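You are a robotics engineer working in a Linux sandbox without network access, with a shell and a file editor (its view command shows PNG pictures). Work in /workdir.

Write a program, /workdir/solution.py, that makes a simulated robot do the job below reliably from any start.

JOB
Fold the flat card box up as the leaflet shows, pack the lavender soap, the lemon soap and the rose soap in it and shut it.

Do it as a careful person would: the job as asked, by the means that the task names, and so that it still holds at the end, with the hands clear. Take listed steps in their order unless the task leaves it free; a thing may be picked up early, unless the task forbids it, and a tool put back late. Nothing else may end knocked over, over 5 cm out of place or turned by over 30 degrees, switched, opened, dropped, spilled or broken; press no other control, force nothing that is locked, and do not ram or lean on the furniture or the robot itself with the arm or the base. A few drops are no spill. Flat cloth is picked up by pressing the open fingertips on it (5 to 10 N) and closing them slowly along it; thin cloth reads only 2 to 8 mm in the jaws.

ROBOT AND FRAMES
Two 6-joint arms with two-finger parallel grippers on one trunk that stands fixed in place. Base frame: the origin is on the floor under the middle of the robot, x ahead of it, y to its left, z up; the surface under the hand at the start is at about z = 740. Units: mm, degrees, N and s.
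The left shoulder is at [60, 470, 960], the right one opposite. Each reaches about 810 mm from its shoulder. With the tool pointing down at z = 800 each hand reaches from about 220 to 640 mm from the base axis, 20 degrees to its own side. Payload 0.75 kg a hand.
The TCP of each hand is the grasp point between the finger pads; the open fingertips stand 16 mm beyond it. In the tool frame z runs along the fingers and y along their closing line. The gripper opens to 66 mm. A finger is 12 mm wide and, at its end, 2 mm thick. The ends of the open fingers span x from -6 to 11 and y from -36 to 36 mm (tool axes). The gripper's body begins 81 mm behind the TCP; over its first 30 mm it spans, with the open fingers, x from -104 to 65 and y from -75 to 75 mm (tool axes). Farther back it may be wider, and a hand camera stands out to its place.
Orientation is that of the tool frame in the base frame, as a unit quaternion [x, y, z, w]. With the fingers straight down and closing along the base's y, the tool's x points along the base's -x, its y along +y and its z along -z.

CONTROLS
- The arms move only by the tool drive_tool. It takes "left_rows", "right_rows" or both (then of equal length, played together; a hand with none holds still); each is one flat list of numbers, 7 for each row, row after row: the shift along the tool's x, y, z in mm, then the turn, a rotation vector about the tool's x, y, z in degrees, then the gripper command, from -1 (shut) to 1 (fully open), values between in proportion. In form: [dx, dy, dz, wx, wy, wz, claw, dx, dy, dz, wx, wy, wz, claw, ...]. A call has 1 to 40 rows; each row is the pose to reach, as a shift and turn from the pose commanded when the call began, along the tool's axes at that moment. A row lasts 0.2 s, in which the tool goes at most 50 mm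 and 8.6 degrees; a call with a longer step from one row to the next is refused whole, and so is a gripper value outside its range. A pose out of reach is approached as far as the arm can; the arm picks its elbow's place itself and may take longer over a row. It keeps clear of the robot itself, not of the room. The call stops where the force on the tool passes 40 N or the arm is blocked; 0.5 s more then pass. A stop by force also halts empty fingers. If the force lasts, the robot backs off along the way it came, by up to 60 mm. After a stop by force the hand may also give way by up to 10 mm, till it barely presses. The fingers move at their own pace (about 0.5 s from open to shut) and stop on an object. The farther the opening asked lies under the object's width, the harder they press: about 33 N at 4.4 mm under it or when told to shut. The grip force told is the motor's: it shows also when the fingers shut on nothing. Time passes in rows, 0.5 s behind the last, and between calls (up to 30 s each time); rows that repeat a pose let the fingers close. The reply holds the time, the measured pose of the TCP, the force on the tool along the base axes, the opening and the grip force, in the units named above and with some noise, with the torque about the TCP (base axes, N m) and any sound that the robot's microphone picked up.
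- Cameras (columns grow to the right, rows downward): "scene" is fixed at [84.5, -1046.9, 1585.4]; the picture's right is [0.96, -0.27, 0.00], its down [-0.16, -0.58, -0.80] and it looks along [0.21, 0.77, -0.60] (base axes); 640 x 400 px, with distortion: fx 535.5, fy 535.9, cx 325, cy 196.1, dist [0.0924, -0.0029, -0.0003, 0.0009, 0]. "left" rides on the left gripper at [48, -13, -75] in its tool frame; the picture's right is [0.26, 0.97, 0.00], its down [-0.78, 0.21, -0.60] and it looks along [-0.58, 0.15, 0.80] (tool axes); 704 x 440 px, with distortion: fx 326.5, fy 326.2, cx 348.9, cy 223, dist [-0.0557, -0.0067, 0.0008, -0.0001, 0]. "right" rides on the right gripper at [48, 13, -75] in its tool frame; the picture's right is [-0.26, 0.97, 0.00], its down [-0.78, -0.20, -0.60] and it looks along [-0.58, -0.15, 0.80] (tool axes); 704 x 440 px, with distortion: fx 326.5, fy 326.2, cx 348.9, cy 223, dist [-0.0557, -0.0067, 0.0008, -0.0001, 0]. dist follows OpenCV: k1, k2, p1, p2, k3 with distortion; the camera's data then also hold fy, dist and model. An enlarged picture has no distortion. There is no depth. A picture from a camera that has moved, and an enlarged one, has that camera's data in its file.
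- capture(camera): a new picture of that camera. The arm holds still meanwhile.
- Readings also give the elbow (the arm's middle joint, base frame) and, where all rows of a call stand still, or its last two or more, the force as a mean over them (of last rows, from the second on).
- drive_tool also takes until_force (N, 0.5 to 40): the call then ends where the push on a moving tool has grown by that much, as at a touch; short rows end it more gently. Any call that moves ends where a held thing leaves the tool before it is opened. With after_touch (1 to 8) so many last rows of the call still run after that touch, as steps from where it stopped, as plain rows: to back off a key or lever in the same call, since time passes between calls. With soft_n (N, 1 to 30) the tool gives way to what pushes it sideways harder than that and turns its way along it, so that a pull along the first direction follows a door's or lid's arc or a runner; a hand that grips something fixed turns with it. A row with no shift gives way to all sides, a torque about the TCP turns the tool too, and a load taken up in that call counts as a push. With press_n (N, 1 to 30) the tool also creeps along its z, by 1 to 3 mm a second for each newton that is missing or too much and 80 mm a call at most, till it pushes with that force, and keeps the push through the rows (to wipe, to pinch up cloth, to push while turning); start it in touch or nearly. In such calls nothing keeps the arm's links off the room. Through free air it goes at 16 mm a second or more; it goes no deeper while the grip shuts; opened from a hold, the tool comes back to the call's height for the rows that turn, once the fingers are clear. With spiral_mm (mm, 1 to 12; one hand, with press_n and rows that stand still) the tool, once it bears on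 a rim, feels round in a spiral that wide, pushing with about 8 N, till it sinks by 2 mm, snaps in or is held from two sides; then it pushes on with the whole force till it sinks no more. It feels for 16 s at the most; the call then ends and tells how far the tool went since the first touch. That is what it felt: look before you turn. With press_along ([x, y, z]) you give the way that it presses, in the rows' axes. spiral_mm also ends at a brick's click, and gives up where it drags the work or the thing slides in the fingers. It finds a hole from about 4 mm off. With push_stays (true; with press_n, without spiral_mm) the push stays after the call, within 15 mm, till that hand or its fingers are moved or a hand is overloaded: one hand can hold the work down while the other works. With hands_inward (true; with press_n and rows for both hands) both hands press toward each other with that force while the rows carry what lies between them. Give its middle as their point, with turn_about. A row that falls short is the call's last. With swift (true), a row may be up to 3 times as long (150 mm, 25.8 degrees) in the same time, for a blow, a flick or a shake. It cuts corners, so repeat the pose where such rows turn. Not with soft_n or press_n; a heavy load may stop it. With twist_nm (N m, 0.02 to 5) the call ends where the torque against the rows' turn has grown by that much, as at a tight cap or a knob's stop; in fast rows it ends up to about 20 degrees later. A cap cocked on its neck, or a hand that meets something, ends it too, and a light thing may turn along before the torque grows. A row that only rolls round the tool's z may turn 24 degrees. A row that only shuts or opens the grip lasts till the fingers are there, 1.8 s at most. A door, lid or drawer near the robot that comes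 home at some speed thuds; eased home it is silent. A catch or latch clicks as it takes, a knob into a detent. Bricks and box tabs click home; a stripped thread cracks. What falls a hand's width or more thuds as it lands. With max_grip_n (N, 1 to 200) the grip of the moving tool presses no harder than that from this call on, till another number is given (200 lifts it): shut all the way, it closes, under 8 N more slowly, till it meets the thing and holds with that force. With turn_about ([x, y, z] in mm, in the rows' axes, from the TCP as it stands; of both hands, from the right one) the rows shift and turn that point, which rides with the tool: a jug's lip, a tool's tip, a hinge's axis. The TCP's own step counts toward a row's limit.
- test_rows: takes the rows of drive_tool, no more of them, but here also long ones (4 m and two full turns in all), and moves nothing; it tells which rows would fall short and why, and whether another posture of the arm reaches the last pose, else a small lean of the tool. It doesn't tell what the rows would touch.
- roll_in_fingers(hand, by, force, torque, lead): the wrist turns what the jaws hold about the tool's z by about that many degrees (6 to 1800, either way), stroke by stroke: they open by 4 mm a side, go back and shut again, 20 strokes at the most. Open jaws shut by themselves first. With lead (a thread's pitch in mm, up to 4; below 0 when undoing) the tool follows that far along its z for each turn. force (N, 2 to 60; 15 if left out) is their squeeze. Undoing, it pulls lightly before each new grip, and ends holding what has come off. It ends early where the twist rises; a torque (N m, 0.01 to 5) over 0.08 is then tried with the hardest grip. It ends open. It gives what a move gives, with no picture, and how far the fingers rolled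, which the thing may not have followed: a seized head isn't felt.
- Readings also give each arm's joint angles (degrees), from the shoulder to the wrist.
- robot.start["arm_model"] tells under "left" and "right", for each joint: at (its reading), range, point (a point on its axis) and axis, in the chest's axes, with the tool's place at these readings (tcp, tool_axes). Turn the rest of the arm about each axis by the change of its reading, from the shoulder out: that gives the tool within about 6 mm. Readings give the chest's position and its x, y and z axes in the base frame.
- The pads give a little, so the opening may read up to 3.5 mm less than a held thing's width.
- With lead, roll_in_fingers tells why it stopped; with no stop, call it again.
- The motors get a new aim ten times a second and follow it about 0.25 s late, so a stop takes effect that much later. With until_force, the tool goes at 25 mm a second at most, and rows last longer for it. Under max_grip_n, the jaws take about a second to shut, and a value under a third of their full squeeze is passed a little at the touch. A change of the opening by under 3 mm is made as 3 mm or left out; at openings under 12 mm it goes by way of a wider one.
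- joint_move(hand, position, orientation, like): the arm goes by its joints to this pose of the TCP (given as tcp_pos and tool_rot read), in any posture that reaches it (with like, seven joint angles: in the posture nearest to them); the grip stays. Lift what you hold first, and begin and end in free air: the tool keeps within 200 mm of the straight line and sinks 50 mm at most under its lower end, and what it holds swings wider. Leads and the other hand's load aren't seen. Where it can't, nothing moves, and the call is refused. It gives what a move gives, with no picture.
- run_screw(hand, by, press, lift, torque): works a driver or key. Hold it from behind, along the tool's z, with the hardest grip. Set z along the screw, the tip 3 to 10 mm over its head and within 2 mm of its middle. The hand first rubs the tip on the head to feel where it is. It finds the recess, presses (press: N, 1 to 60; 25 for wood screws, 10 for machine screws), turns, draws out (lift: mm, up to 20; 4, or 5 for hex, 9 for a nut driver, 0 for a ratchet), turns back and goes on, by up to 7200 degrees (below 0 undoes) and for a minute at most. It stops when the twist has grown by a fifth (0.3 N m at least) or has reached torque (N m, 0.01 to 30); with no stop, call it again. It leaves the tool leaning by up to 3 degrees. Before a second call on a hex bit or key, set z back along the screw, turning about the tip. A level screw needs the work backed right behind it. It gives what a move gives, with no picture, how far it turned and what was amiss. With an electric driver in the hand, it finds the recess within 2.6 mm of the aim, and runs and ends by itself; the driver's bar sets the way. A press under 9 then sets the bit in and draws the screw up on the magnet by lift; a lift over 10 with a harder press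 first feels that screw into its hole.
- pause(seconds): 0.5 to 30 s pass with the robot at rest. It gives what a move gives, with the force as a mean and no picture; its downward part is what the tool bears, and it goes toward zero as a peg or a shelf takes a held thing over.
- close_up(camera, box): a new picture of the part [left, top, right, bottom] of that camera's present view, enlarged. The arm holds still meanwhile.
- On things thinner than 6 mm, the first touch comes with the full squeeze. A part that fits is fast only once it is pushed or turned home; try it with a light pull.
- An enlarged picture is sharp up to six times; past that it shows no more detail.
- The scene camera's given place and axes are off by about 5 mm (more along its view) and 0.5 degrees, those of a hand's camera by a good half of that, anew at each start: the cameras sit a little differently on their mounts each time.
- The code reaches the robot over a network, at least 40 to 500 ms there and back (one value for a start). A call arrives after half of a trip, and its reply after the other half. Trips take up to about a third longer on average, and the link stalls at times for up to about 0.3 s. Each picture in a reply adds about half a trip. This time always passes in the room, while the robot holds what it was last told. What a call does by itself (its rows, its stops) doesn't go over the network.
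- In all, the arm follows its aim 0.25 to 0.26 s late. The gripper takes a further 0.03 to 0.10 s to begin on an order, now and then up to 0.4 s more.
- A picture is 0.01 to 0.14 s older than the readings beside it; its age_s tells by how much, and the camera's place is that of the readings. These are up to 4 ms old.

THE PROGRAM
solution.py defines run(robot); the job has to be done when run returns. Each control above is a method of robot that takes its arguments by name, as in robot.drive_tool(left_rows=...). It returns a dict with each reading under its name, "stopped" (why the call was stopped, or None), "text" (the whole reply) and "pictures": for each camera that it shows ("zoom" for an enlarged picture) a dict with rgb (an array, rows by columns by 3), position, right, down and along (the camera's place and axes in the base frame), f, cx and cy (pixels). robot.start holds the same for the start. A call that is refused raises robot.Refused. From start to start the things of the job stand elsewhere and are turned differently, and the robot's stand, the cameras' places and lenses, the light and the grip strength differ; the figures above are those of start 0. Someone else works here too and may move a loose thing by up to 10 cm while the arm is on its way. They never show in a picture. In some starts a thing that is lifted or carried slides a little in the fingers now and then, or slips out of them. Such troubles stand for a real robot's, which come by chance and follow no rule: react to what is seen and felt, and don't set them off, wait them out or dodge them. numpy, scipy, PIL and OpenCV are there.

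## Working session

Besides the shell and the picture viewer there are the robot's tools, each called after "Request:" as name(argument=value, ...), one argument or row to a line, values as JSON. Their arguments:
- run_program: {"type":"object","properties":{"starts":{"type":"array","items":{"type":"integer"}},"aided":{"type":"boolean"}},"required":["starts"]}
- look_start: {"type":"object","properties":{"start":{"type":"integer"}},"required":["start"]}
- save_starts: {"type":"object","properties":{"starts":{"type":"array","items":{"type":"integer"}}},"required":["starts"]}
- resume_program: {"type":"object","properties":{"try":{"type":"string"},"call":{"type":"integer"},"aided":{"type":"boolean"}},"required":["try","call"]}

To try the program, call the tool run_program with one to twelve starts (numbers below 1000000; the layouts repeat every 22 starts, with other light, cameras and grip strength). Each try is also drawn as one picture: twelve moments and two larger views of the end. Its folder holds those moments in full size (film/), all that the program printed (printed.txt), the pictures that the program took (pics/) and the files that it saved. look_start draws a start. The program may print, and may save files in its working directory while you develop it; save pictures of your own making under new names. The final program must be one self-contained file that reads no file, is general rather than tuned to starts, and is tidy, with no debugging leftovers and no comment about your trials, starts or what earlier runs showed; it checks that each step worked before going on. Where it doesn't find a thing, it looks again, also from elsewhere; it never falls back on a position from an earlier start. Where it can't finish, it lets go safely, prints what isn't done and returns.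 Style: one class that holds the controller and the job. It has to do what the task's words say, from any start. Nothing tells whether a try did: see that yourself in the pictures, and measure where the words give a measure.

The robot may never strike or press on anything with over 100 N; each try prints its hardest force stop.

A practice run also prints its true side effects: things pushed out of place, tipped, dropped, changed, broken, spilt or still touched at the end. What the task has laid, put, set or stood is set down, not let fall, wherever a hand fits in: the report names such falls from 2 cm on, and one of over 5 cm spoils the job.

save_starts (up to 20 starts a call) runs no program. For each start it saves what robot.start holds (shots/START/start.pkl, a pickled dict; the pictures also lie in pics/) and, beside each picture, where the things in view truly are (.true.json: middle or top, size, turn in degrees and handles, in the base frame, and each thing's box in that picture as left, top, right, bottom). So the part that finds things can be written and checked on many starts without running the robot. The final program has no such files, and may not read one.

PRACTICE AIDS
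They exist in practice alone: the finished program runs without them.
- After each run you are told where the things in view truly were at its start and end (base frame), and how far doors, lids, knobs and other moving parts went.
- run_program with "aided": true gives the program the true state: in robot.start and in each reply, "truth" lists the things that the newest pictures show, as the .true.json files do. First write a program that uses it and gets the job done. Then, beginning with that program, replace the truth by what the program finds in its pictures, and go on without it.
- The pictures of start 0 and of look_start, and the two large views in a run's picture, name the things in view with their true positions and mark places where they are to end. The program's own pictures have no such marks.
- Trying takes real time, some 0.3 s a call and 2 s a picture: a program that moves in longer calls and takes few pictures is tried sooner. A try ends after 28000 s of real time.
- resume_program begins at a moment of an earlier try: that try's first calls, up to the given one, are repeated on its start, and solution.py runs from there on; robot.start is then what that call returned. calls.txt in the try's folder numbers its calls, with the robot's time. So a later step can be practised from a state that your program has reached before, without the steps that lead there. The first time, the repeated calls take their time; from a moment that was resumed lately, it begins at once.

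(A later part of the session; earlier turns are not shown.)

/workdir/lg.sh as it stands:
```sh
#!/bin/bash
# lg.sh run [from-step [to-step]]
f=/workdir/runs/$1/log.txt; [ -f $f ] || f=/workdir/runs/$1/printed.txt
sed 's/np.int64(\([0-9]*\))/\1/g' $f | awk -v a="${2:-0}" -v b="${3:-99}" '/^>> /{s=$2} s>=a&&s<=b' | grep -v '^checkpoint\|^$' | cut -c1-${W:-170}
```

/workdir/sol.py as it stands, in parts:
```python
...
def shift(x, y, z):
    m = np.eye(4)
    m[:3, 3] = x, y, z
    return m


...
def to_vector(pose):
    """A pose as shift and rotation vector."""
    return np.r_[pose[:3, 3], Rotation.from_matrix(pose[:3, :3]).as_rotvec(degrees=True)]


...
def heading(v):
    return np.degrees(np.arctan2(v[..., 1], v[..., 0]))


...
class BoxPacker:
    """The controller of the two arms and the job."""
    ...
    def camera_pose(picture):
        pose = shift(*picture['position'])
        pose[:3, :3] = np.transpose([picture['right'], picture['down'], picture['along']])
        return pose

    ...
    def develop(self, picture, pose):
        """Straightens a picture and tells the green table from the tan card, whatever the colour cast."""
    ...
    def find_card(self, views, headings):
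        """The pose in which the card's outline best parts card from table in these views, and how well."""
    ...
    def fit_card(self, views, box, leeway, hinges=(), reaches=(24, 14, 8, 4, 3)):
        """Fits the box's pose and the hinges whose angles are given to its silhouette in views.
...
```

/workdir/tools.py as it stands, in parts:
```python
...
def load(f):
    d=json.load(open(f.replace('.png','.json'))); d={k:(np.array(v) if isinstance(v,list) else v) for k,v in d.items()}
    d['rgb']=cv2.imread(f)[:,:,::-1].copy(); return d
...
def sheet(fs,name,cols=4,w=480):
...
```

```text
truly, parts that move: flat card box left front ear turns from 90 (shut) to 0 (open) degrees: -0 at the start, -68.8 to 153.1 on the way, 89.6 at the end; flat card box left side turns from 90 (shut) to 0 (open) degrees: 0 at the start, 0 to 157.8 on the way, 91.3 at the end; flat card box front wall turns from 90 (shut) to 0 (open) degrees: -0 at the start, -2.3 to 90.6 on the way, 89.5 at the end; flat card box wall top turns from 90 (shut) to 0 (open) degrees: -0 at the start, -0.7 to 98.9 on the way, 81.3 at the end; flat card box inner wall turns from 90 (shut) to 0 (open) degrees: 0 at the start, 0 to 109.8 on the way, 97.8 at the end; flat card box right front ear turns from 90 (shut) to 0 (open) degrees: -0 at the start, -56.4 to 153 on the way, 89.6 at the end; flat card box left back ear turns from 90 (shut) to 0 (open) degrees: 0 at the start, -68.7 to 153.7 on the way, 89.5 at the end; flat card box right side turns from 90 (shut) to 0 (open) degrees: 0 at the start, 0 to 156 on the way, 91.2 at the end
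14 Trouble: the lid has come to only 126 degrees
14 DONE

start 188: the program ran to its end; ended at 1147 s after 428 calls; force stops 1, the hardest at 40 N; side effects: none; picture: runs/083_start188/film.png
truly, at the start (base frame, mm): flat card box middle [258.0, -189.0, 741.0], turned 135.0 degrees; lavender soap middle [437.0, 85.0, 761.0], turned -117.0 degrees; flat card box inside top [257.0, -190.0, 743.0], turned 135.0 degrees; lemon soap middle [507.0, 45.0, 761.0], turned -122.0 degrees; rose soap middle [576.0, 4.0, 761.0], turned -116.0 degrees; flat card box left side middle [340.0, -270.0, 741.0], turned to 0.0 degrees (shut 90.0, open 0.0); flat card box left front ear middle [426.0, -184.0, 741.0], turned to -0.0 degrees (shut 90.0, open 0.0); flat card box front wall middle [343.0, -103.0, 741.0], turned to -0.0 degrees (shut 90.0, open 0.0); flat card box wall top middle [363.0, -84.0, 741.0], turned to -0.0 degrees (shut 90.0, open 0.0); flat card box inner wall middle [382.0, -65.0, 741.0], turned to 0.0 degrees (shut 90.0, open 0.0); flat card box right front ear middle [263.0, -20.0, 741.0], turned to -0.0 degrees (shut 90.0, open 0.0); flat card box left back ear middle [255.0, -355.0, 741.0], turned to 0.0 degrees (shut 90.0, open 0.0); soap board middle [507.0, 45.0, 745.0], turned -120.0 degrees; flat card box back wall middle [173.0, -274.0, 741.0], turned to -0.0 degrees (shut 90.0, open 0.0); flat card box right side middle [176.0, -107.0, 741.0], turned to 0.0 degrees (shut 90.0, open 0.0); card box leaflet middle [516.0, -520.0, 873.0], turned -126.0 degrees
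truly, at the end (base frame, mm): flat card box middle [339.0, -82.0, 741.0], turned 179.0 degrees; lavender soap middle [300.0, -134.0, 754.0], turned -92.0 degrees; flat card box inside top [339.0, -83.0, 743.0], turned 179.0 degrees; lemon soap middle [374.0, -131.0, 754.0], turned 88.0 degrees; rose soap middle [340.0, -48.0, 754.0], turned -2.0 degrees; card box leaflet middle [516.0, -520.0, 873.0], turned -126.0 degrees; flat card box back wall middle [336.0, -179.0, 766.0], turned to 87.4 degrees (shut 90.0, open 0.0); flat card box left back ear middle [400.0, -177.0, 765.0], turned to 89.5 degrees (shut 90.0, open 0.0); flat card box right back ear middle [272.0, -174.0, 765.0], turned to 89.4 degrees (shut 90.0, open 0.0); flat card box lid middle [339.0, -89.0, 789.0], turned to 92.6 degrees (shut 90.0, open 0.0)
truly, parts that move: flat card box left side turns from 90 (shut) to 0 (open) degrees: 0 at the start, 0 to 158.6 on the way, 91 at the end; flat card box left front ear turns from 90 (shut) to 0 (open) degrees: -0 at the start, -71.2 to 151.6 on the way, 89.6 at the end; flat card box front wall turns from 90 (shut) to 0 (open) degrees: -0 at the start, -3.1 to 90.6 on the way, 89.5 at the end; flat card box wall top turns from 90 (shut) to 0 (open) degrees: -0 at the start, -0.6 to 98.8 on the way, 81.1 at the end; flat card box inner wall turns from 90 (shut) to 0 (open) degrees: 0 at the start, 0 to 110.2 on the way, 97.9 at the end; flat card box right front ear turns from 90 (shut) to 0 (open) degrees: -0 at the start, -65.7 to 151.9 on the way, 89.6 at the end; flat card box left back ear turns from 90 (shut) to 0 (open) degrees: 0 at the start, -71.1 to 153.2 on the way, 89.5 at the end; flat card box back wall turns from 90 (shut) to 0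 (open) degrees: -0 at the start, -0.4 to 90.5 on the way, 87.4 at the end
6 Trouble: stopped in row 8 (right hand): the force on the tool passed i
10 Trouble: the right hand does not hold the card as it should
14 DONE

start 191: the program ran to its end; ended at 1067 s after 377 calls; force stops 0; side effects: none; picture: runs/083_start191/film.png
truly, at the start (base frame, mm): flat card box middle [268.0, -198.0, 741.0], turned 135.0 degrees; lavender soap middle [436.0, 122.0, 761.0], turned -138.0 degrees; flat card box inside top [267.0, -199.0, 743.0], turned 135.0 degrees; lemon soap middle [486.0, 60.0, 761.0], turned -143.0 degrees; rose soap middle [536.0, -2.0, 761.0], turned -137.0 degrees; flat card box right front ear middle [273.0, -30.0, 741.0], turned to -0.0 degrees (shut 90.0, open 0.0); soap board middle [486.0, 60.0, 745.0], turned -141.0 degrees; flat card box inner wall middle [392.0, -74.0, 741.0], turned to 0.0 degrees (shut 90.0, open 0.0); flat card box wall top middle [373.0, -93.0, 741.0], turned to -0.0 degrees (shut 90.0, open 0.0); flat card box front wall middle [354.0, -113.0, 741.0], turned to -0.0 degrees (shut 90.0, open 0.0); flat card box left side middle [350.0, -280.0, 741.0], turned to 0.0 degrees (shut 90.0, open 0.0); flat card box left front ear middle [437.0, -193.0, 741.0], turned to -0.0 degrees (shut 90.0, open 0.0); flat card box right side middle [187.0, -116.0, 741.0], turned to 0.0 degrees (shut 90.0, open 0.0); flat card box back wall middle [183.0, -284.0, 741.0], turned to -0.0 degrees (shut 90.0, open 0.0); flat card box left back ear middle [265.0, -365.0, 741.0], turned to 0.0 degrees (shut 90.0, open 0.0); flat card box lid middle [101.0, -365.0, 741.0], turned to 0.0 degrees (shut 90.0, open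 0.0)
truly, at the end (base frame, mm): flat card box middle [330.0, -83.0, 741.0], turned -169.0 degrees; lavender soap middle [371.0, -121.0, 754.0], turned -79.0 degrees; flat card box inside top [331.0, -85.0, 743.0], turned -169.0 degrees; lemon soap middle [301.0, -135.0, 754.0], turned 101.0 degrees; card box leaflet middle [545.0, -518.0, 873.0], turned -126.0 degrees; flat card box right back ear middle [286.0, -188.0, 765.0], turned to 89.5 degrees (shut 90.0, open 0.0); flat card box back wall middle [349.0, -179.0, 766.0], turned to 87.4 degrees (shut 90.0, open 0.0); flat card box left back ear middle [412.0, -163.0, 765.0], turned to 89.4 degrees (shut 90.0, open 0.0); flat card box lid middle [332.0, -90.0, 789.0], turned to 92.8 degrees (shut 90.0, open 0.0)
truly, parts that move: flat card box right front ear turns from 90 (shut) to 0 (open) degrees: -0 at the start, -63.6 to 151.9 on the way, 89.6 at the end; flat card box inner wall turns from 90 (shut) to 0 (open) degrees: 0 at the start, 0 to 109.9 on the way, 97.1 at the end; flat card box wall top turns from 90 (shut) to 0 (open) degrees: -0 at the start, -0.9 to 98.3 on the way, 81.9 at the end; flat card box front wall turns from 90 (shut) to 0 (open) degrees: -0 at the start, -1.7 to 90.6 on the way, 89.5 at the end; flat card box left side turns from 90 (shut) to 0 (open) degrees: 0 at the start, 0 to 155.5 on the way, 90.1 at the end; flat card box left front ear turns from 90 (shut) to 0 (open) degrees: -0 at the start, -59.1 to 153.5 on the way, 89.6 at the end; flat card box right side turns from 90 (shut) to 0 (open) degrees: 0 at the start, 0 to 156.2 on the way, 91 at the end; flat card box back wall turns from 90 (shut) to 0 (open) degrees: -0 at the start, -0.9 to 90.5 on the way, 87.4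 at the end
14 DONE

start 193: the program ran to its end; ended at 187 s after 112 calls; force stops 0; side effects: none; picture: runs/083_start193/film.png
truly, at the start (base frame, mm): flat card box middle [268.0, -198.0, 741.0], turned 135.0 degrees; lavender soap middle [432.0, 108.0, 761.0], turned -126.0 degrees; flat card box inside top [267.0, -199.0, 743.0], turned 135.0 degrees; lemon soap middle [494.0, 57.0, 761.0], turned -131.0 degrees; rose soap middle [556.0, 7.0, 761.0], turned -125.0 degrees; flat card box left side middle [350.0, -280.0, 741.0], turned to 0.0 degrees (shut 90.0, open 0.0); flat card box left front ear middle [437.0, -193.0, 741.0], turned to -0.0 degrees (shut 90.0, open 0.0); flat card box front wall middle [354.0, -113.0, 741.0], turned to -0.0 degrees (shut 90.0, open 0.0); flat card box wall top middle [373.0, -93.0, 741.0], turned to -0.0 degrees (shut 90.0, open 0.0); flat card box left back ear middle [265.0, -365.0, 741.0], turned to 0.0 degrees (shut 90.0, open 0.0); flat card box right front ear middle [273.0, -30.0, 741.0], turned to -0.0 degrees (shut 90.0, open 0.0); flat card box inner wall middle [392.0, -74.0, 741.0], turned to 0.0 degrees (shut 90.0, open 0.0); soap board middle [494.0, 57.0, 745.0], turned -129.0 degrees; flat card box back wall middle [183.0, -284.0, 741.0], turned to -0.0 degrees (shut 90.0, open 0.0); card box leaflet middle [504.0, -558.0, 873.0], turned -123.0 degrees; flat card box right side middle [187.0, -116.0, 741.0], turned to 0.0 degrees (shut 90.0, open 0.0)
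truly, at the end (base frame, mm): flat card box middle [268.0, -198.0, 741.0], turned 135.0 degrees; lavender soap middle [432.0, 108.0, 761.0], turned -126.0 degrees; flat card box inside top [267.0, -199.0, 743.0], turned 135.0 degrees; lemon soap middle [494.0, 57.0, 761.0], turned -131.0 degrees; rose soap middle [556.0, 7.0, 761.0], turned -125.0 degrees; card box leaflet middle [504.0, -558.0, 873.0], turned -123.0 degrees; flat card box left back ear middle [265.0, -365.0, 741.0], turned to 0.0 degrees (shut 90.0, open 0.0); flat card box left side middle [350.0, -280.0, 741.0], turned to 0.0 degrees (shut 90.0, open 0.0); flat card box left lid wing middle [174.0, -442.0, 741.0], turned to 0.0 degrees (shut 90.0, open 0.0); flat card box back wall middle [183.0, -284.0, 741.0], turned to -0.0 degrees (shut 90.0, open 0.0); flat card box left front ear middle [437.0, -193.0, 741.0], turned to -0.0 degrees (shut 90.0, open 0.0); flat card box lid middle [101.0, -365.0, 741.0], turned to 0.0 degrees (shut 90.0, open 0.0); flat card box front wall middle [354.0, -113.0, 741.0], turned to -0.0 degrees (shut 90.0, open 0.0); flat card box wall top middle [373.0, -93.0, 741.0], turned to -0.0 degrees (shut 90.0, open 0.0)
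truly, parts that move: flat card box left side turns from 90 (shut) to 0 (open) degrees: 0 at the start, 0 to 0 on the way, 0 at the end; flat card box left front ear turns from 90 (shut) to 0 (open) degrees: -0 at the start, -0 to -0 on the way, -0 at the end; flat card box front wall turns from 90 (shut) to 0 (open) degrees: -0 at the start, -0 to -0 on the way, -0 at the end; flat card box wall top turns from 90 (shut) to 0 (open) degrees: -0 at the start, -0 to -0 on the way, -0 at the end; flat card box left back ear turns from 90 (shut) to 0 (open) degrees: 0 at the start, 0 to 0 on the way, 0 at the end; flat card box right front ear turns from 90 (shut) to 0 (open) degrees: -0 at the start, -0 to -0 on the way, -0 at the end; flat card box inner wall turns from 90 (shut) to 0 (open) degrees: 0 at the start, 0 to 0 on the way, 0 at the end; flat card box back wall turns from 90 (shut) to 0 (open) degrees: -0 at the start, -0 to -0 on the way, -0 at the end
0 Trouble: the cameras do not agree on where the blank lies
0 Trouble: the cameras do not agree on where the blank lies
0 Trouble: row 14 (row 14: the arm would meet the robot's body; short by
0 Trouble: row 12 (row 12: the arm would meet the robot's body; short by
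0 FAILED find the blank

start 194: the program ran to its end; ended at 982 s after 358 calls; force stops 0; side effects: none; picture: runs/083_start194/film.png
truly, at the start (base frame, mm): flat card box middle [339.0, -127.0, 741.0], turned 135.0 degrees; lavender soap middle [510.0, 181.0, 761.0], turned -140.0 degrees; flat card box inside top [338.0, -129.0, 743.0], turned 135.0 degrees; lemon soap middle [558.0, 117.0, 761.0], turned -145.0 degrees; rose soap middle [605.0, 53.0, 761.0], turned -139.0 degrees; flat card box right side middle [257.0, -46.0, 741.0], turned to 0.0 degrees (shut 90.0, open 0.0); flat card box back wall middle [254.0, -213.0, 741.0], turned to -0.0 degrees (shut 90.0, open 0.0); flat card box front wall middle [425.0, -42.0, 741.0], turned to -0.0 degrees (shut 90.0, open 0.0); flat card box left side middle [421.0, -209.0, 741.0], turned to 0.0 degrees (shut 90.0, open 0.0); flat card box wall top middle [444.0, -23.0, 741.0], turned to -0.0 degrees (shut 90.0, open 0.0); flat card box right back ear middle [173.0, -131.0, 741.0], turned to 0.0 degrees (shut 90.0, open 0.0); flat card box right front ear middle [344.0, 41.0, 741.0], turned to -0.0 degrees (shut 90.0, open 0.0); flat card box left back ear middle [336.0, -294.0, 741.0], turned to 0.0 degrees (shut 90.0, open 0.0); flat card box left front ear middle [507.0, -123.0, 741.0], turned to -0.0 degrees (shut 90.0, open 0.0); flat card box inner wall middle [463.0, -4.0, 741.0], turned to 0.0 degrees (shut 90.0, open 0.0); flat card box lid middle [172.0, -295.0, 741.0], turned to 0.0 degrees (shut 90.0, open 0.0)
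truly, at the end (base frame, mm): flat card box middle [351.0, -62.0, 741.0], turned -167.0 degrees; lavender soap middle [324.0, -112.0, 754.0], turned -77.0 degrees; flat card box inside top [351.0, -63.0, 743.0], turned -167.0 degrees; lemon soap middle [392.0, -96.0, 754.0], turned 103.0 degrees; rose soap middle [337.0, -26.0, 754.0], turned -169.0 degrees; card box leaflet middle [590.0, -489.0, 873.0], turned -123.0 degrees; flat card box right back ear middle [310.0, -167.0, 765.0], turned to 89.4 degrees (shut 90.0, open 0.0); flat card box back wall middle [373.0, -157.0, 766.0], turned to 87.4 degrees (shut 90.0, open 0.0); flat card box left back ear middle [435.0, -138.0, 765.0], turned to 89.4 degrees (shut 90.0, open 0.0)
truly, parts that move: flat card box right side turns from 90 (shut) to 0 (open) degrees: 0 at the start, 0 to 156.9 on the way, 90.3 at the end; flat card box back wall turns from 90 (shut) to 0 (open) degrees: -0 at the start, -0.3 to 90.5 on the way, 87.4 at the end; flat card box front wall turns from 90 (shut) to 0 (open) degrees: -0 at the start, -1 to 90.7 on the way, 89.5 at the end; flat card box left side turns from 90 (shut) to 0 (open) degrees: 0 at the start, 0 to 158 on the way, 90.4 at the end; flat card box wall top turns from 90 (shut) to 0 (open) degrees: -0 at the start, -1 to 98.9 on the way, 82.1 at the end; flat card box right back ear turns from 90 (shut) to 0 (open) degrees: 0 at the start, -65.9 to 148.6 on the way, 89.4 at the end; flat card box right front ear turns from 90 (shut) to 0 (open) degrees: -0 at the start, -62.2 to 149.9 on the way, 89.6 at the end; flat card box left back ear turns from 90 (shut) to 0 (open) degrees: 0 at the start, -69.4 to 152.8 on the way, 89.4 at the end
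14 DONE

start 196: the program ran to its end; ended at 1041 s after 385 calls; force stops 0; side effects: none; picture: runs/083_start196/film.png
truly, at the start (base frame, mm): flat card box middle [339.0, -127.0, 741.0], turned 135.0 degrees; lavender soap middle [489.0, 161.0, 761.0], turned -133.0 degrees; flat card box inside top [338.0, -129.0, 743.0], turned 135.0 degrees; lemon soap middle [545.0, 104.0, 761.0], turned -138.0 degrees; rose soap middle [600.0, 46.0, 761.0], turned -132.0 degrees; flat card box left side middle [421.0, -209.0, 741.0], turned to 0.0 degrees (shut 90.0, open 0.0); flat card box right front ear middle [344.0, 41.0, 741.0], turned to -0.0 degrees (shut 90.0, open 0.0); flat card box left back ear middle [336.0, -294.0, 741.0], turned to 0.0 degrees (shut 90.0, open 0.0); flat card box back wall middle [254.0, -213.0, 741.0], turned to -0.0 degrees (shut 90.0, open 0.0); flat card box left front ear middle [508.0, -122.0, 741.0], turned to -0.0 degrees (shut 90.0, open 0.0); flat card box right side middle [257.0, -46.0, 741.0], turned to 0.0 degrees (shut 90.0, open 0.0); flat card box front wall middle [425.0, -42.0, 741.0], turned to -0.0 degrees (shut 90.0, open 0.0); flat card box left lid wing middle [245.0, -372.0, 741.0], turned to 0.0 degrees (shut 90.0, open 0.0); flat card box inner wall middle [463.0, -4.0, 741.0], turned to 0.0 degrees (shut 90.0, open 0.0); flat card box wall top middle [444.0, -23.0, 741.0], turned to -0.0 degrees (shut 90.0, open 0.0); flat card box lid middle [172.0, -294.0, 741.0], turned to 0.0 degrees (shut 90.0, open 0.0)
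truly, at the end (base frame, mm): flat card box middle [355.0, -59.0, 741.0], turned -167.0 degrees; lavender soap middle [326.0, -107.0, 754.0], turned -76.0 degrees; flat card box inside top [355.0, -61.0, 743.0], turned -167.0 degrees; lemon soap middle [393.0, -96.0, 754.0], turned -76.0 degrees; rose soap middle [343.0, -23.0, 754.0], turned -168.0 degrees; card box leaflet middle [601.0, -432.0, 873.0], turned -115.0 degrees; flat card box right back ear middle [313.0, -165.0, 765.0], turned to 89.4 degrees (shut 90.0, open 0.0); flat card box back wall middle [376.0, -155.0, 766.0], turned to 87.4 degrees (shut 90.0, open 0.0); flat card box left back ear middle [438.0, -136.0, 765.0], turned to 89.4 degrees (shut 90.0, open 0.0)
truly, parts that move: flat card box left side turns from 90 (shut) to 0 (open) degrees: 0 at the start, 0 to 158 on the way, 90.2 at the end; flat card box right front ear turns from 90 (shut) to 0 (open) degrees: -0 at the start, -57.1 to 151.7 on the way, 89.6 at the end; flat card box left back ear turns from 90 (shut) to 0 (open) degrees: 0 at the start, -69.3 to 152.9 on the way, 89.4 at the end; flat card box back wall turns from 90 (shut) to 0 (open) degrees: -0 at the start, -0.6 to 90.5 on the way, 87.4 at the end; flat card box left front ear turns from 90 (shut) to 0 (open) degrees: -0 at the start, -69.4 to 148.5 on the way, 89.6 at the end; flat card box right side turns from 90 (shut) to 0 (open) degrees: 0 at the start, 0 to 155.3 on the way, 90.4 at the end; flat card box front wall turns from 90 (shut) to 0 (open) degrees: -0 at the start, -1.6 to 90.6 on the way, 89.5 at the end; flat card box left lid wing turns from 90 (shut) to 0 (open) degrees: 0 at the start, 0 to 156.6 on the way, 93.1 at the end
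0 Trouble: row 7 (row 7: the arm would meet the robot's body; short by 3
14 DONE
```

```bash
cd /workdir; for s in 183 193; do W=260 ./lg.sh 083_start$s 0 0; ls runs/083_start$s/pics | tr '\n' ' '; echo; done; W=260 ./lg.sh 083_start196 0 0; cat tools.py | head -50
```

```text
>> 0 find the blank real 0 cpu 1
  cal [ 10.9   6.5   2.2   3.   12.3 848.8 699.1 606.1 387.2 205.9 987.6 329.6 263.1]
Trouble: the cameras do not agree on where the blank lies
 T! [268.0, -198.0, 741.0] -45.0 tilt 0 
 M! [ 308.3 -236.1  737.   -55.7]  t 72.5 call 35
Trouble: the left hand finds no free path
 T! [268.0, -198.0, 741.0] -45.0 tilt 0 
 M! [ 308.3 -236.1  737.   -55.7]  t 77.8 call 37
Trouble: the left hand finds no free path
 T! [268.0, -198.0, 741.0] -45.0 tilt 0 
 M! [ 308.3 -236.1  737.   -55.7]  t 77.8 call 38
Trouble: the left hand finds no free path
FAILED find the blank
 T! [268.0, -198.0, 741.0] -45.0 tilt 0 
 M! [ 308.3 -236.1  737.   -55.7]  t 77.8 call 39
end t 77.8 real 157
000_left.json 000_left.png 000_right.json 000_right.png 000_scene.json 000_scene.png 001_scene.json 001_scene.png 004_scene.json 004_scene.png 007_right.json 007_right.png 009_right.json 009_right.png 012_right.json 012_right.png 014_right.json 014_right.png 017_right.json 017_right.png 019_right.json 019_right.png 022_right.json 022_right.png 026_left.json 026_left.png 028_left.json 028_left.png 031_left.json 031_left.png 034_left.json 034_left.png 036_left.json 036_left.png 039_left.json 039_left.png 041_left.json 041_left.png 044_zoom.json 044_zoom.png 047_zoom.json 047_zoom.png 048_zoom.json 048_zoom.png 049_zoom.json 049_zoom.png 
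>> 0 find the blank real 0 cpu 1
  cal [  1.1   3.4   1.7   5.7   6.2   5.2 933.    5.8 482.3   3.   12.2   2.2   2.8   1.8]
Trouble: the cameras do not agree on where the blank lies
 T! [268.0, -198.0, 741.0] -45.0 tilt 0 
 M! [ 269.4 -206.5  742.8  -45.5]  t 59.3 call 35
  cal [  1.2   3.    1.9   2.3   2.3   1.5   4.8  21.2 328.   49.7 682.2  27.2  15.6  10.8]
Trouble: the cameras do not agree on where the blank lies
 T! [268.0, -198.0, 741.0] -45.0 tilt 0 
 M! [ 283.8 -223.7  750.3  -49.6]  t 123.5 call 73
  ! 150.4 None {'right hand out of reach, approached as far as the arm can': "row 14 (row 14: the arm would meet the robot's body; short by 12.0 mm and 5.0 degrees)"}
Trouble: row 14 (row 14: the arm would meet the robot's body; short by 12.0 mm and 5.0 degrees)
 T! [268.0, -198.0, 741.0] -45.0 tilt 0 
 M! [ 280.  -225.   750.3  -44. ]  t 150.4 call 92
  ! 177.4 None {'right hand out of reach, approached as far as the arm can': "row 12 (row 12: the arm would meet the robot's body; short by 10.0 mm and 6.0 degrees)"}
Trouble: row 12 (row 12: the arm would meet the robot's body; short by 10.0 mm and 6.0 degrees)
FAILED find the blank
 T! [268.0, -198.0, 741.0] -45.0 tilt 0 
 M! [ 280.  -225.   750.3  -44. ]  t 177.4 call 108
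end t 186.6 real 431
000_left.json 000_left.png 000_right.json 000_right.png 000_scene.json 000_scene.png 001_scene.json 001_scene.png 004_scene.json 004_scene.png 007_right.json 007_right.png 009_right.json 009_right.png 012_right.json 012_right.png 014_right.json 014_right.png 017_right.json 017_right.png 019_right.json 019_right.png 021_right.json 021_right.png 026_left.json 026_left.png 028_left.json 028_left.png 030_left.json 030_left.png 033_left.json 033_left.png 035_left.json 035_left.png 038_left.json 038_left.png 040_left.json 040_left.png 043_zoom.json 043_zoom.png 046_scene.json 046_scene.png 049_scene.json 049_scene.png 052_right.json 052_right.png 054_right.json 054_right.png 056_right.json 056_right.png 059_right.json 059_right.png 061_right.json 061_right.png 064_right.json 064_right.png 066_right.json 066_right.png 072_left.json 072_left.png 075_left.json 075_left.png 077_left.json 077_left.png 079_left.json 079_left.png 082_left.json 082_left.png 084_left.json 084_left.png 086_left.json 086_left.png 089_zoom.json 089_zoom.png 093_scene.json 093_scene.png 096_scene.json 096_scene.png 098_right.json 098_right.png 101_right.json 101_right.png 103_right.json 103_right.png 105_right.json 105_right.png 108_right.json 108_right.png 110_zoom.json 110_zoom.png 116_scene.json 116_scene.png 119_scene.json 119_scene.png 121_right.json 121_right.png 124_right.json 124_right.png 126_right.json 126_right.png 128_zoom.json 128_zoom.png 
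>> 0 find the blank real 0 cpu 1
  ! 27.5 None {'right hand out of reach, approached as far as the arm can': "row 7 (row 7: the arm would meet the robot's body; short by 3.0 mm and 2.0 degrees)"}
Trouble: row 7 (row 7: the arm would meet the robot's body; short by 3.0 mm and 2.0 degrees)
 T! [339.0, -127.0, 741.0] -45.0 tilt 0 
 M! [ 345. -130.  740.  -44.]  t 27.5 call 14
  cal [  1.8   0.7   1.5   3.    2.2   2.3   1.7   3.    2.1   4.    3.2 349.3   2. ]
  cal [2.1 0.7 0.9 3.1 0.9 2.2 1.8 2.1 2.  4.3 2.2 1.2]
 T [339.0, -126.0, 741.0] -45.0 tilt 0 
 M [ 341.5 -133.6  743.3  -45.6]  t 142.6 call 62
  soaps {'lavender': array([490.3, 153.6,  47.6]), 'lemon': array([546.1,  96.8,  42.4]), 'rose': array([600.9,  39.1,  47.2])} {'left': array([-1.8, -1.2,  1.2,  7.1, -2.6, -0.8]), 'right': array([-1.6, -0.7,  0.6,  1.8,  0.3, -0.3])}
import json,cv2,numpy as np,pickle,glob
def load(f):
    d=json.load(open(f.replace('.png','.json'))); d={k:(np.array(v) if isinstance(v,list) else v) for k,v in d.items()}
    d['rgb']=cv2.imread(f)[:,:,::-1].copy(); return d
def proj(c,P):
    q=(np.asarray(P,float)-c['position'])@np.array([c['right'],c['down'],c['along']]).T
    x,y=q[...,0]/q[...,2],q[...,1]/q[...,2]
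    if 'dist' in c:
        k1,k2,p1,p2,k3=c['dist']; r=x*x+y*y; g=1+k1*r+k2*r*r+k3*r**3
        x,y=x*g+2*p1*x*y+p2*(r+2*x*x), y*g+p1*(r+2*y*y)+2*p2*x*y
    return np.stack([c['f']*x+c['cx'],c.get('fy',c['f'])*y+c['cy']],-1)
def rect(c,x0,x1,y0,y1,s,z=743):
    # picture: x to the right = -y (base), down = -x
    Y,X=np.meshgrid(np.arange(y1,y0,-1/s),np.arange(x1,x0,-1/s))
    uv=proj(c,np.stack([X,Y,X*0+z],-1)).astype(np.float32)
    return cv2.remap(c['rgb'],uv[...,0],uv[...,1],cv2.INTER_CUBIC)
def save(n,im): cv2.imwrite(f'/workdir/v/{n}.png',im[:,:,::-1])
def sheet(fs,name,cols=4,w=480):
    ims=[]
    for f in fs:
        m=cv2.imread(f) if isinstance(f,str) else np.ascontiguousarray(f[:,:,::-1])
        m=cv2.resize(m,(w,w*5//8),interpolation=cv2.INTER_AREA)
        if isinstance(f,str): cv2.putText(m,f.split('/')[-1][:-4],(4,16),0,.5,(0,0,255),2)
        ims.append(m)
    while len(ims)%cols: ims.append(ims[0]*0)
    cv2.imwrite(f'/workdir/v/{name}.png',np.vstack([np.hstack(ims[i:i+cols]) for i in range(0,len(ims),cols)]))
```

```bash
cd /workdir && python3 - <<'E'
import tools,glob
for s in (183,193):
    fs=sorted(f for f in glob.glob(f'runs/083_start{s}/pics/*.png') if 'zoom' not in f and '000_' not in f)[1:16]
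    tools.sheet(fs,f's{s}',4,400)
E
```

```text
(no output)
```

View /workdir/v/s183.png

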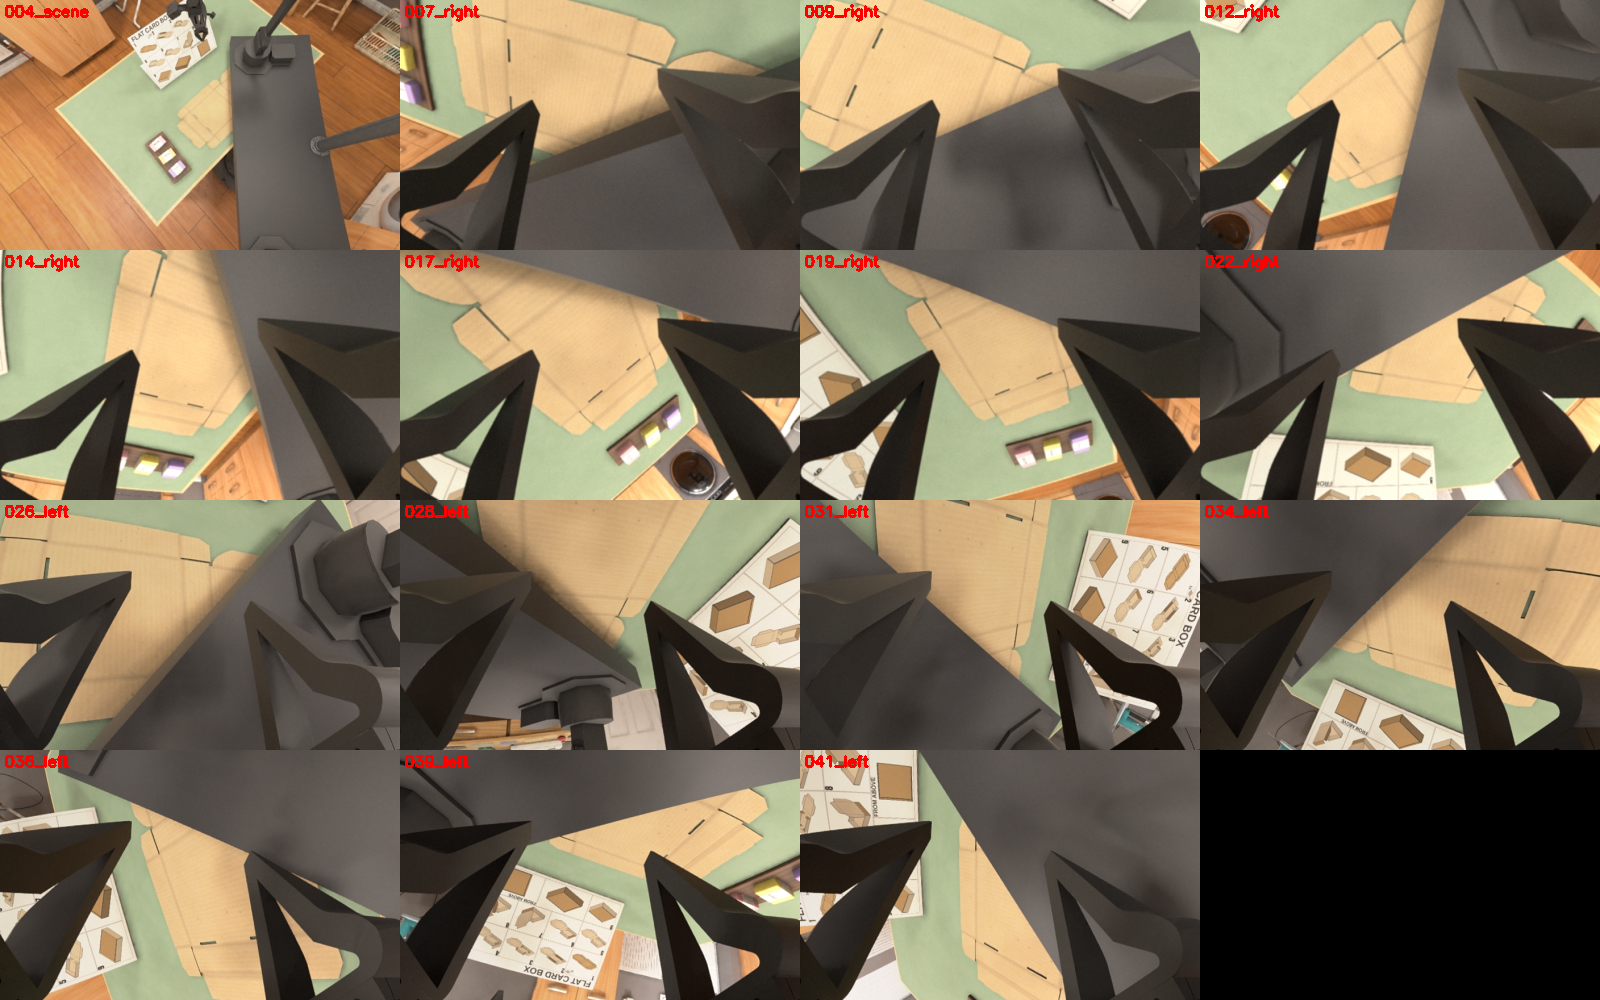

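View /workdir/v/s193.png

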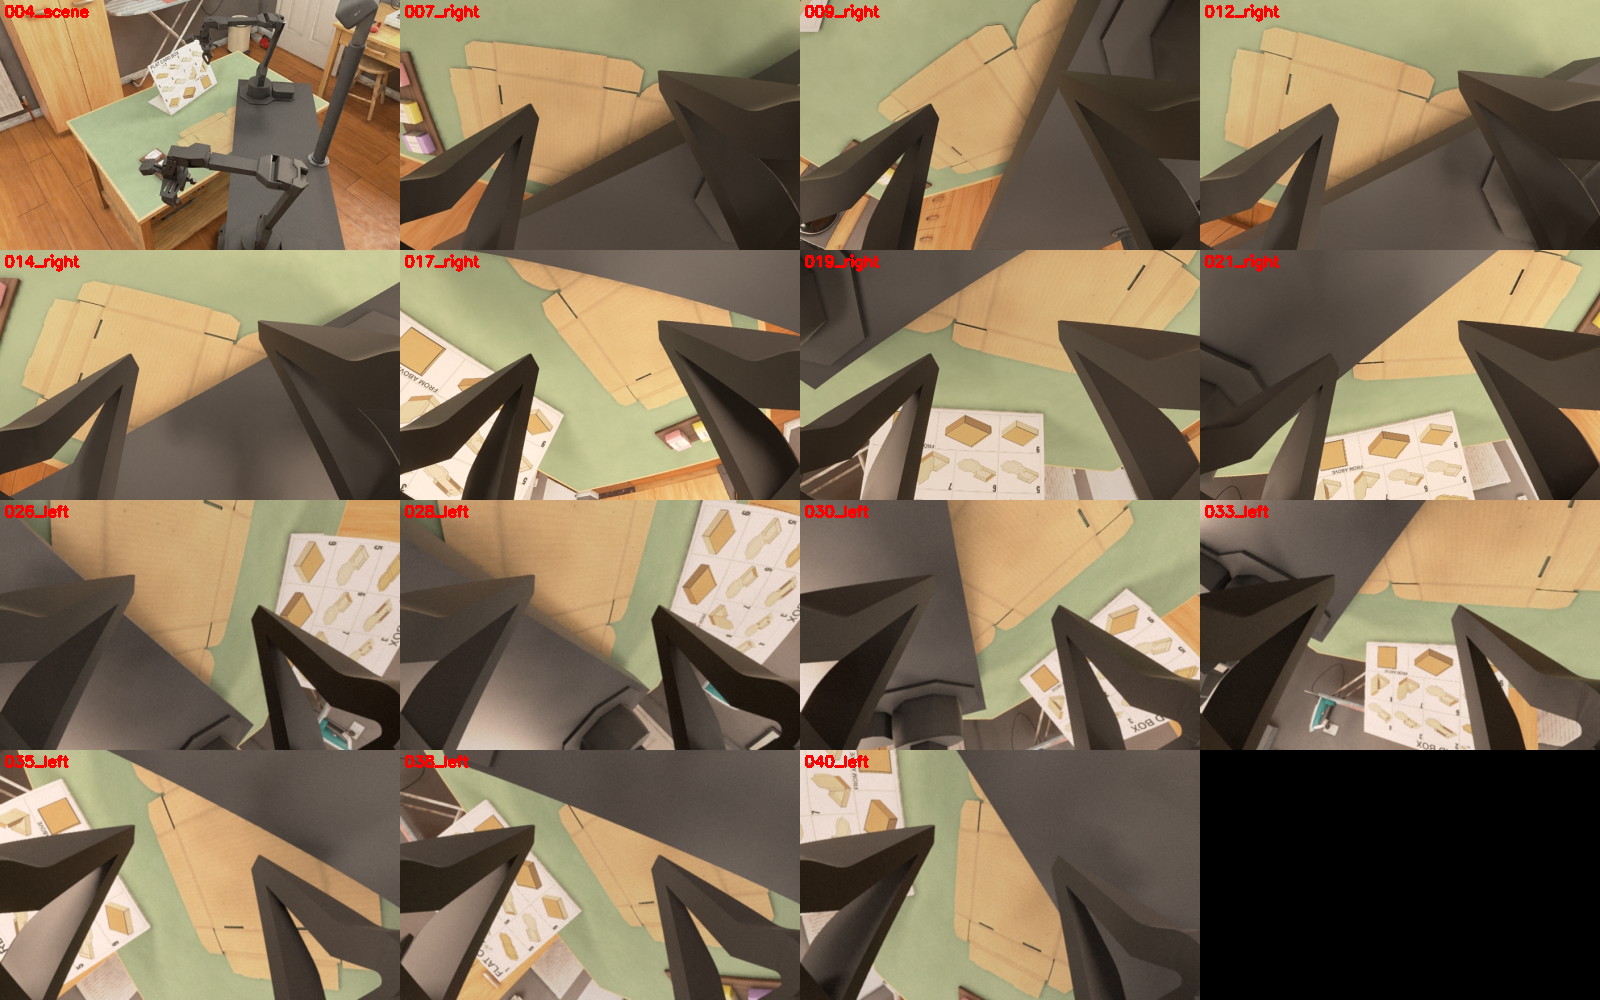

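```bash
cd /workdir && cat dev.py | head -40; sed -n 1,41p devj.py; ls runs/083_start183; cat runs/083_start183/pics/007_right.json | head -c 700
```

```text
import pickle, numpy as np
class Rec:
    """Logs every call and reply (without pixels)."""
    def __init__(s, robot):
        s.r=robot; s.log=[('start',{},s.strip(robot.start))]; s.start=robot.start; s.Refused=robot.Refused
    def strip(s,r):
        d={k:v for k,v in r.items() if k!='pictures'}
        d['pictures']={c:{k:v for k,v in p.items() if k!='rgb'} for c,p in (r.get('pictures') or {}).items()}
        return d
    def __getattr__(s,n):
        f=getattr(s.r,n)
        def g(**k):
            r=f(**k); s.log.append((n,k,s.strip(r))); return r
        return g
    def save(s): pickle.dump(s.log,open('log.pkl','wb'))
from sol import *
import sol, pickle, time, traceback
from dev import Rec
np.set_printoptions(precision=1,suppress=True,linewidth=200)
def short(k): return ''.join(w[0] for w in k.split())
TRUE={'side+':'left side','side-':'right side','front ear+':'left front ear','front ear-':'right front ear','back ear+':'left back ear','back ear-':'right back ear','front wall':'front wall','wall top':'wall top','inner wall':'inner wall','back wall':'back wall','lid':'lid','wing+':'left lid wing','wing-':'right lid wing','flap':'lid flap'}
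class Dev(BoxPacker):
    squint=np.eye(4)
    calls=0
    def n(s): return s.calls+len(s.robot.log)-1
    def check(s,name):
        d={k:v for k,v in s.__dict__.items() if k not in('robot','reply')}; d['calls']=s.n(); pickle.dump(d,open(f'{name}.pkl','wb')); print('checkpoint',name,'call',s.n(),'t',s.reply['time_s'])
    @classmethod
    def restore(c,robot,f):
        s=c.__new__(c); s.__dict__.update(pickle.load(open('/workdir/runs/'+f+'.pkl','rb'))); s.robot=robot; s.reply=robot.start; [s.__dict__.setdefault(k,{}) for k in('soaps','packed')]; s.__dict__.setdefault('pinching',dict.fromkeys(HANDS,False)); s.__dict__.setdefault('unsure',set()); s.scene0=s.__dict__.get('scene0'); [s.__dict__.setdefault(k,v) for k,v in dict(looker='left',load=None,again=0,squint=np.eye(4)).items()]; return s
    def show(s,r,tag=''):
        t={x['name'].replace('flat card box','').strip():x for x in r.get('truth',[])}; b=t.get('',{})
        s.true={k:v['now'] for k,v in t.items() if 'now' in v}
        if t: print('  truth',tag,b.get('centre'),b.get('yaw'),b.get('tilt'),{short(k):round(v) for k,v in s.true.items() if abs(v)>.9})
        return t
    def zoom(s,p=(0,0,30),w=450,tag=''):
        cam=s.scene0; C=s.camera_pose(cam); P=apply(s.box,p); u=s.project(s.lens(cam),C,P); r=w/2/apply(inv(C),P)[2]*cam['f']; u=np.clip(u,[r,r*.62],[640-r,400-r*.62])
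        return s.show(s.robot.close_up(camera='scene',box=[int(u[0]-r),int(u[1]-r*.62),int(u[0]+r),int(u[1]+r*.62)]),tag)
    def adopt(s):
        for k,v in TRUE.items():
            if v in s.true: s.angles[k]=s.true[v]
    def pose(s): return np.r_[s.box[:3,3],heading(s.box[:3,0])]
    def tip(s,h,tip=TIP): return apply(inv(s.box)@s.tool(h),tip)
    def read(s,r):
        BoxPacker.read(s,r)
        odd=[k for k in r if not k.startswith(('left_','right_','chest','time','text','pictures','stopped','truth','arm_model')) and 'allow a turn' not in k and 'stops so far' not in k]
        if r['stopped'] or odd: print('  !',r['time_s'],r['stopped'],{k:r[k] for k in odd})
    def savemap(s):
        im=np.zeros(MAP.shape[:2]+(3,),np.uint8); im[s.room>0]=(90,160,90); im[s.tall<0]=255; im[s.footprint(s.box)]=(130,180,220); cv2.imwrite('map.png',cv2.resize(im[::-1,::-1],None,fx=2,fy=2,interpolation=0))
def session(robot,f,ck=None):
    robot=Rec(robot); t0=time.time()
    if ck: j=Dev.restore(robot,ck)
    else: j=Dev(robot); j.scene0={k:v for k,v in robot.start['pictures']['scene'].items() if k!='rgb'}
    try: f(j)
    except Exception: print(traceback.format_exc()[-700:])
    finally: robot.save(); print('end t',j.reply['time_s'],'real',round(time.time()-t0))
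calls.txt
film
film.png
log.pkl
log.txt
pics
printed.txt
solution.py
{"position": [297.8, -365.1, 1026.6], "right": [-0.4602, -0.855, -0.239], "down": [-0.8387, 0.3305, 0.4329], "along": [-0.2912, 0.3997, -0.8692], "f": 326.5, "cx": 348.9, "cy": 223.0, "fy": 326.2, "dist": [-0.0557, -0.0067, 0.0008, -0.0001, 0], "model": "radial", "age_s": 0.033}
```

```bash
cd /workdir && cat > cal.py <<'E'
from devrun import *
import tools,glob,json,sys
class Fake:
    Refused=Exception
def setup(run):
    log=pickle.load(open(f'runs/{run}/log.pkl','rb')); st=dict(log[0][2])
    st['pictures']={c:tools.load(f'runs/{run}/pics/000_{c}.png') for c in ('left','right','scene')}
    r=Fake(); r.start=st; j=BoxPacker(r)
    t=[x for x in st['truth'] if x['name']=='flat card box'][0]
    true=shift(*t['centre'][:2],740)@rz(t['yaw']+180)
    fs=sorted(f for f in glob.glob(f'runs/{run}/pics/*.png') if 'zoom' not in f and '000_' not in f)
    sets=[]
    for f in fs:
        c=f.split('_')[-1][:-4]
        if c=='scene':
            if not sets or sets[-1][-1][0]!='scene': sets.append([])
        sets[-1].append((c,f))
    out=[]
    for s in sets[:4]:
        if [c for c,_ in s[:16]]==['scene']*2+['right']*7+['left']*7: out.append(s[:16])
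    return j,true,out
def views(j,s):
    res=[]
    for c,f in s:
        p=tools.load(f)
        if c=='scene': res.append(j.develop(p,j.camera_pose(p)))
        else:
            q=j.ik(c,j.camera_pose(p)@inv(j.mount0[c])); res.append((c,q,j.develop(p,j.fk(c,q)@j.mount0[c])))
    return res[:2],res[2:]
if __name__=='__main__':
  for run in sys.argv[1:]:
    j,true,sets=setup(run)
    for s in sets:
        sc,vs=views(j,s)
        j.box=shift(0,0,TABLE); j.box,score=j.find_card(sc,range(0,360,4)); print(run,'scene',to_vector(inv(true)@j.box),score)
        for c,q,v in vs:
            b,s0=j.find_card([v],heading(j.box[:3,0])+np.arange(-12,13,3))
            b2,_,n=j.fit_card([v],b,[100,100,50,20,20,30],reaches=(36,24,14,8,4,3,3))
            print(c,to_vector(inv(true)@b)[[0,1,5]],'%.2f'%s0,to_vector(inv(true)@b2),n)
E
export OMP_NUM_THREADS=1 OPENBLAS_NUM_THREADS=1; python3 cal.py 083_start183 083_start193
```

```text
083_start183 scene [2.8 7.1 0.  0.  0.  1. ] 0.5382881267550491
right [ 9.9 28.3  4. ] 0.34 [12.9 10.8  4.8  2.7 -4.8  2.5] 124
right [-29.   31.8   7. ] 0.28 [-28.3  27.6  15.9   4.8   0.9   5.5] 72
right [ 2.8 77.8 10. ] 0.35 [ 3.  24.4 19.9  4.4 -3.6  2.7] 152
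right [20.5 31.8  4. ] 0.37 [15.6  8.4  5.5  2.5 -5.4  2.1] 132
right [ 20.5 -10.6   1. ] 0.36 [18.2 -9.3 -7.7  0.1 -5.8  1.6] 155
right [24.  49.5  1. ] 0.43 [12.1 18.3 11.   3.8 -4.   1.7] 156
right [476.6  63.6 -11. ] 0.41 [369.1  52.1 -30.3  -1.2  36.1 -18. ] 557
left [-14.8  24.7   4. ] 0.24 [-3.4 22.3 -6.4 -0.7  3.1  2.6] 105
left [-14.8  -3.5   1. ] 0.25 [-11.7  -3.4  -0.4  -1.8   2.3   0.2] 88
left [381.1 -38.9  10. ] 0.24 [340.6 -25.7 -60.7   2.1  29.3   7.7] 359
left [413.  -14.1  -2. ] 0.36 [426.3 -28.8 -82.   -2.8  28.   -9.9] 542
left [ 2.8 -7.1  4. ] 0.32 [ 0.5  1.8  4.4 -2.2  2.2  1.1] 132
left [377.6 -49.5   1. ] 0.30 [393.8  11.2 -89.9   3.8  30.1  11.5] 586
left [398.8 -28.3  -2. ] 0.27 [281.8  -6.4 -13.6   9.   30.6  29.7] 411
083_start193 scene [ 34.6 -17.7   0.    0.    0.    1. ] 0.491859700712479
right [-18.4  28.3   4. ] 0.41 [-12.2  -1.2  15.5   1.8   0.7   3.6] 141
right [-29.   67.2  10. ] 0.36 [-11.    5.3  19.7   3.3   0.5   3.6] 156
right [-25.5 -14.1   4. ] 0.43 [-24.5 -13.9   6.8  -1.2   2.5   4. ] 141
right [-29. -46.  -2.] 0.37 [-21.  -26.   -6.4  -4.4   2.1   2.7] 145
right [-32.5   7.1   4. ] 0.37 [-33.3  -4.2  13.    0.7   3.4   4.2] 146
right [-32.5  -7.1   4. ] 0.26 [-30.   -6.3   7.2   0.4   4.4   4.1] 90
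right [405.9 -21.2  13. ] 0.27 [403.   28.8 -93.4  -4.6  30.9  16.1] 624
left [-0.7 24.7 -2. ] 0.30 [-2.2 12.8  4.9  2.1  1.8  0.1] 101
left [-11.3 -63.6  -8. ] 0.28 [170.7 -52.2 -36.5  -5.2  35.4 -25.4] 195
left [-4.2 21.2 -2. ] 0.27 [-2.6 12.9  1.8  1.9  1.7 -0.2] 108
left [-7.8 17.7 -2. ] 0.28 [-3.5  8.3 -0.8  2.5  1.2  0.4] 109
left [-4.2 14.1 -2. ] 0.37 [-1.2  8.6 -0.5  1.7  0.7 -0.3] 158
left [-0.7 17.7 -2. ] 0.31 [-1.9  9.6 -0.3  1.7  0.5 -0.6] 119
left [-0.7 17.7 -2. ] 0.40 [ 0.5 10.2  0.7  1.8  0.3 -0.1] 152
083_start193 scene [ 38.2 -21.2   0.    0.    0.    1. ] 0.3845851000935571
right [-14.8  24.7   4. ] 0.35 [-8.9  2.7 15.2  2.7  1.4  3.6] 134
right [-11.3  49.5   4. ] 0.37 [-2.9 -0.1 14.4  2.6 -0.2  2.6] 166
right [-39.6  63.6  10. ] 0.39 [-11.7   6.3  20.4   2.9   0.9   3.9] 118
right [-32.5  42.4  10. ] 0.42 [-24.3   1.5  17.8   1.9   2.1   4.2] 144
right [-29.   81.3  10. ] 0.38 [-24.3  12.5  25.4   3.9   1.9   3.7] 144
right [-21.9  17.7   4. ] 0.35 [-23.8  -2.4  12.1   1.2   2.6   3.6] 140
right [398.8 -28.3  13. ] 0.29 [368.8 -22.7   9.4  -5.1   4.4   9.6] 67
left [ 6.4 24.7 -5. ] 0.30 [ 0.  11.3 -0.1  2.1  1.   0.1] 92
left [ -11.3 -120.2   -2. ] 0.29 [-32.3 -90.2   8.3   2.9  -2.7  -2. ] 38
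left [-11.3  21.2  -2. ] 0.24 [-3.8 13.2 -1.1  1.9  1.6 -0.5] 105
left [437.7 -60.1   7. ] 0.26 [ 324.4 -216.1   44.7  -12.3   18.3   -2.8] 24
left [-4.2 14.1 -2. ] 0.31 [-2.1  8.1 -1.1  1.9  1.3 -0.3] 111
left [-0.7 17.7 -2. ] 0.24 [-5.  12.5  2.4  0.2  0.3 -2.6] 91
left [-0.7 17.7 -2. ] 0.40 [ 0.3  9.6  0.3  1.9  0.3 -0.1] 153
```

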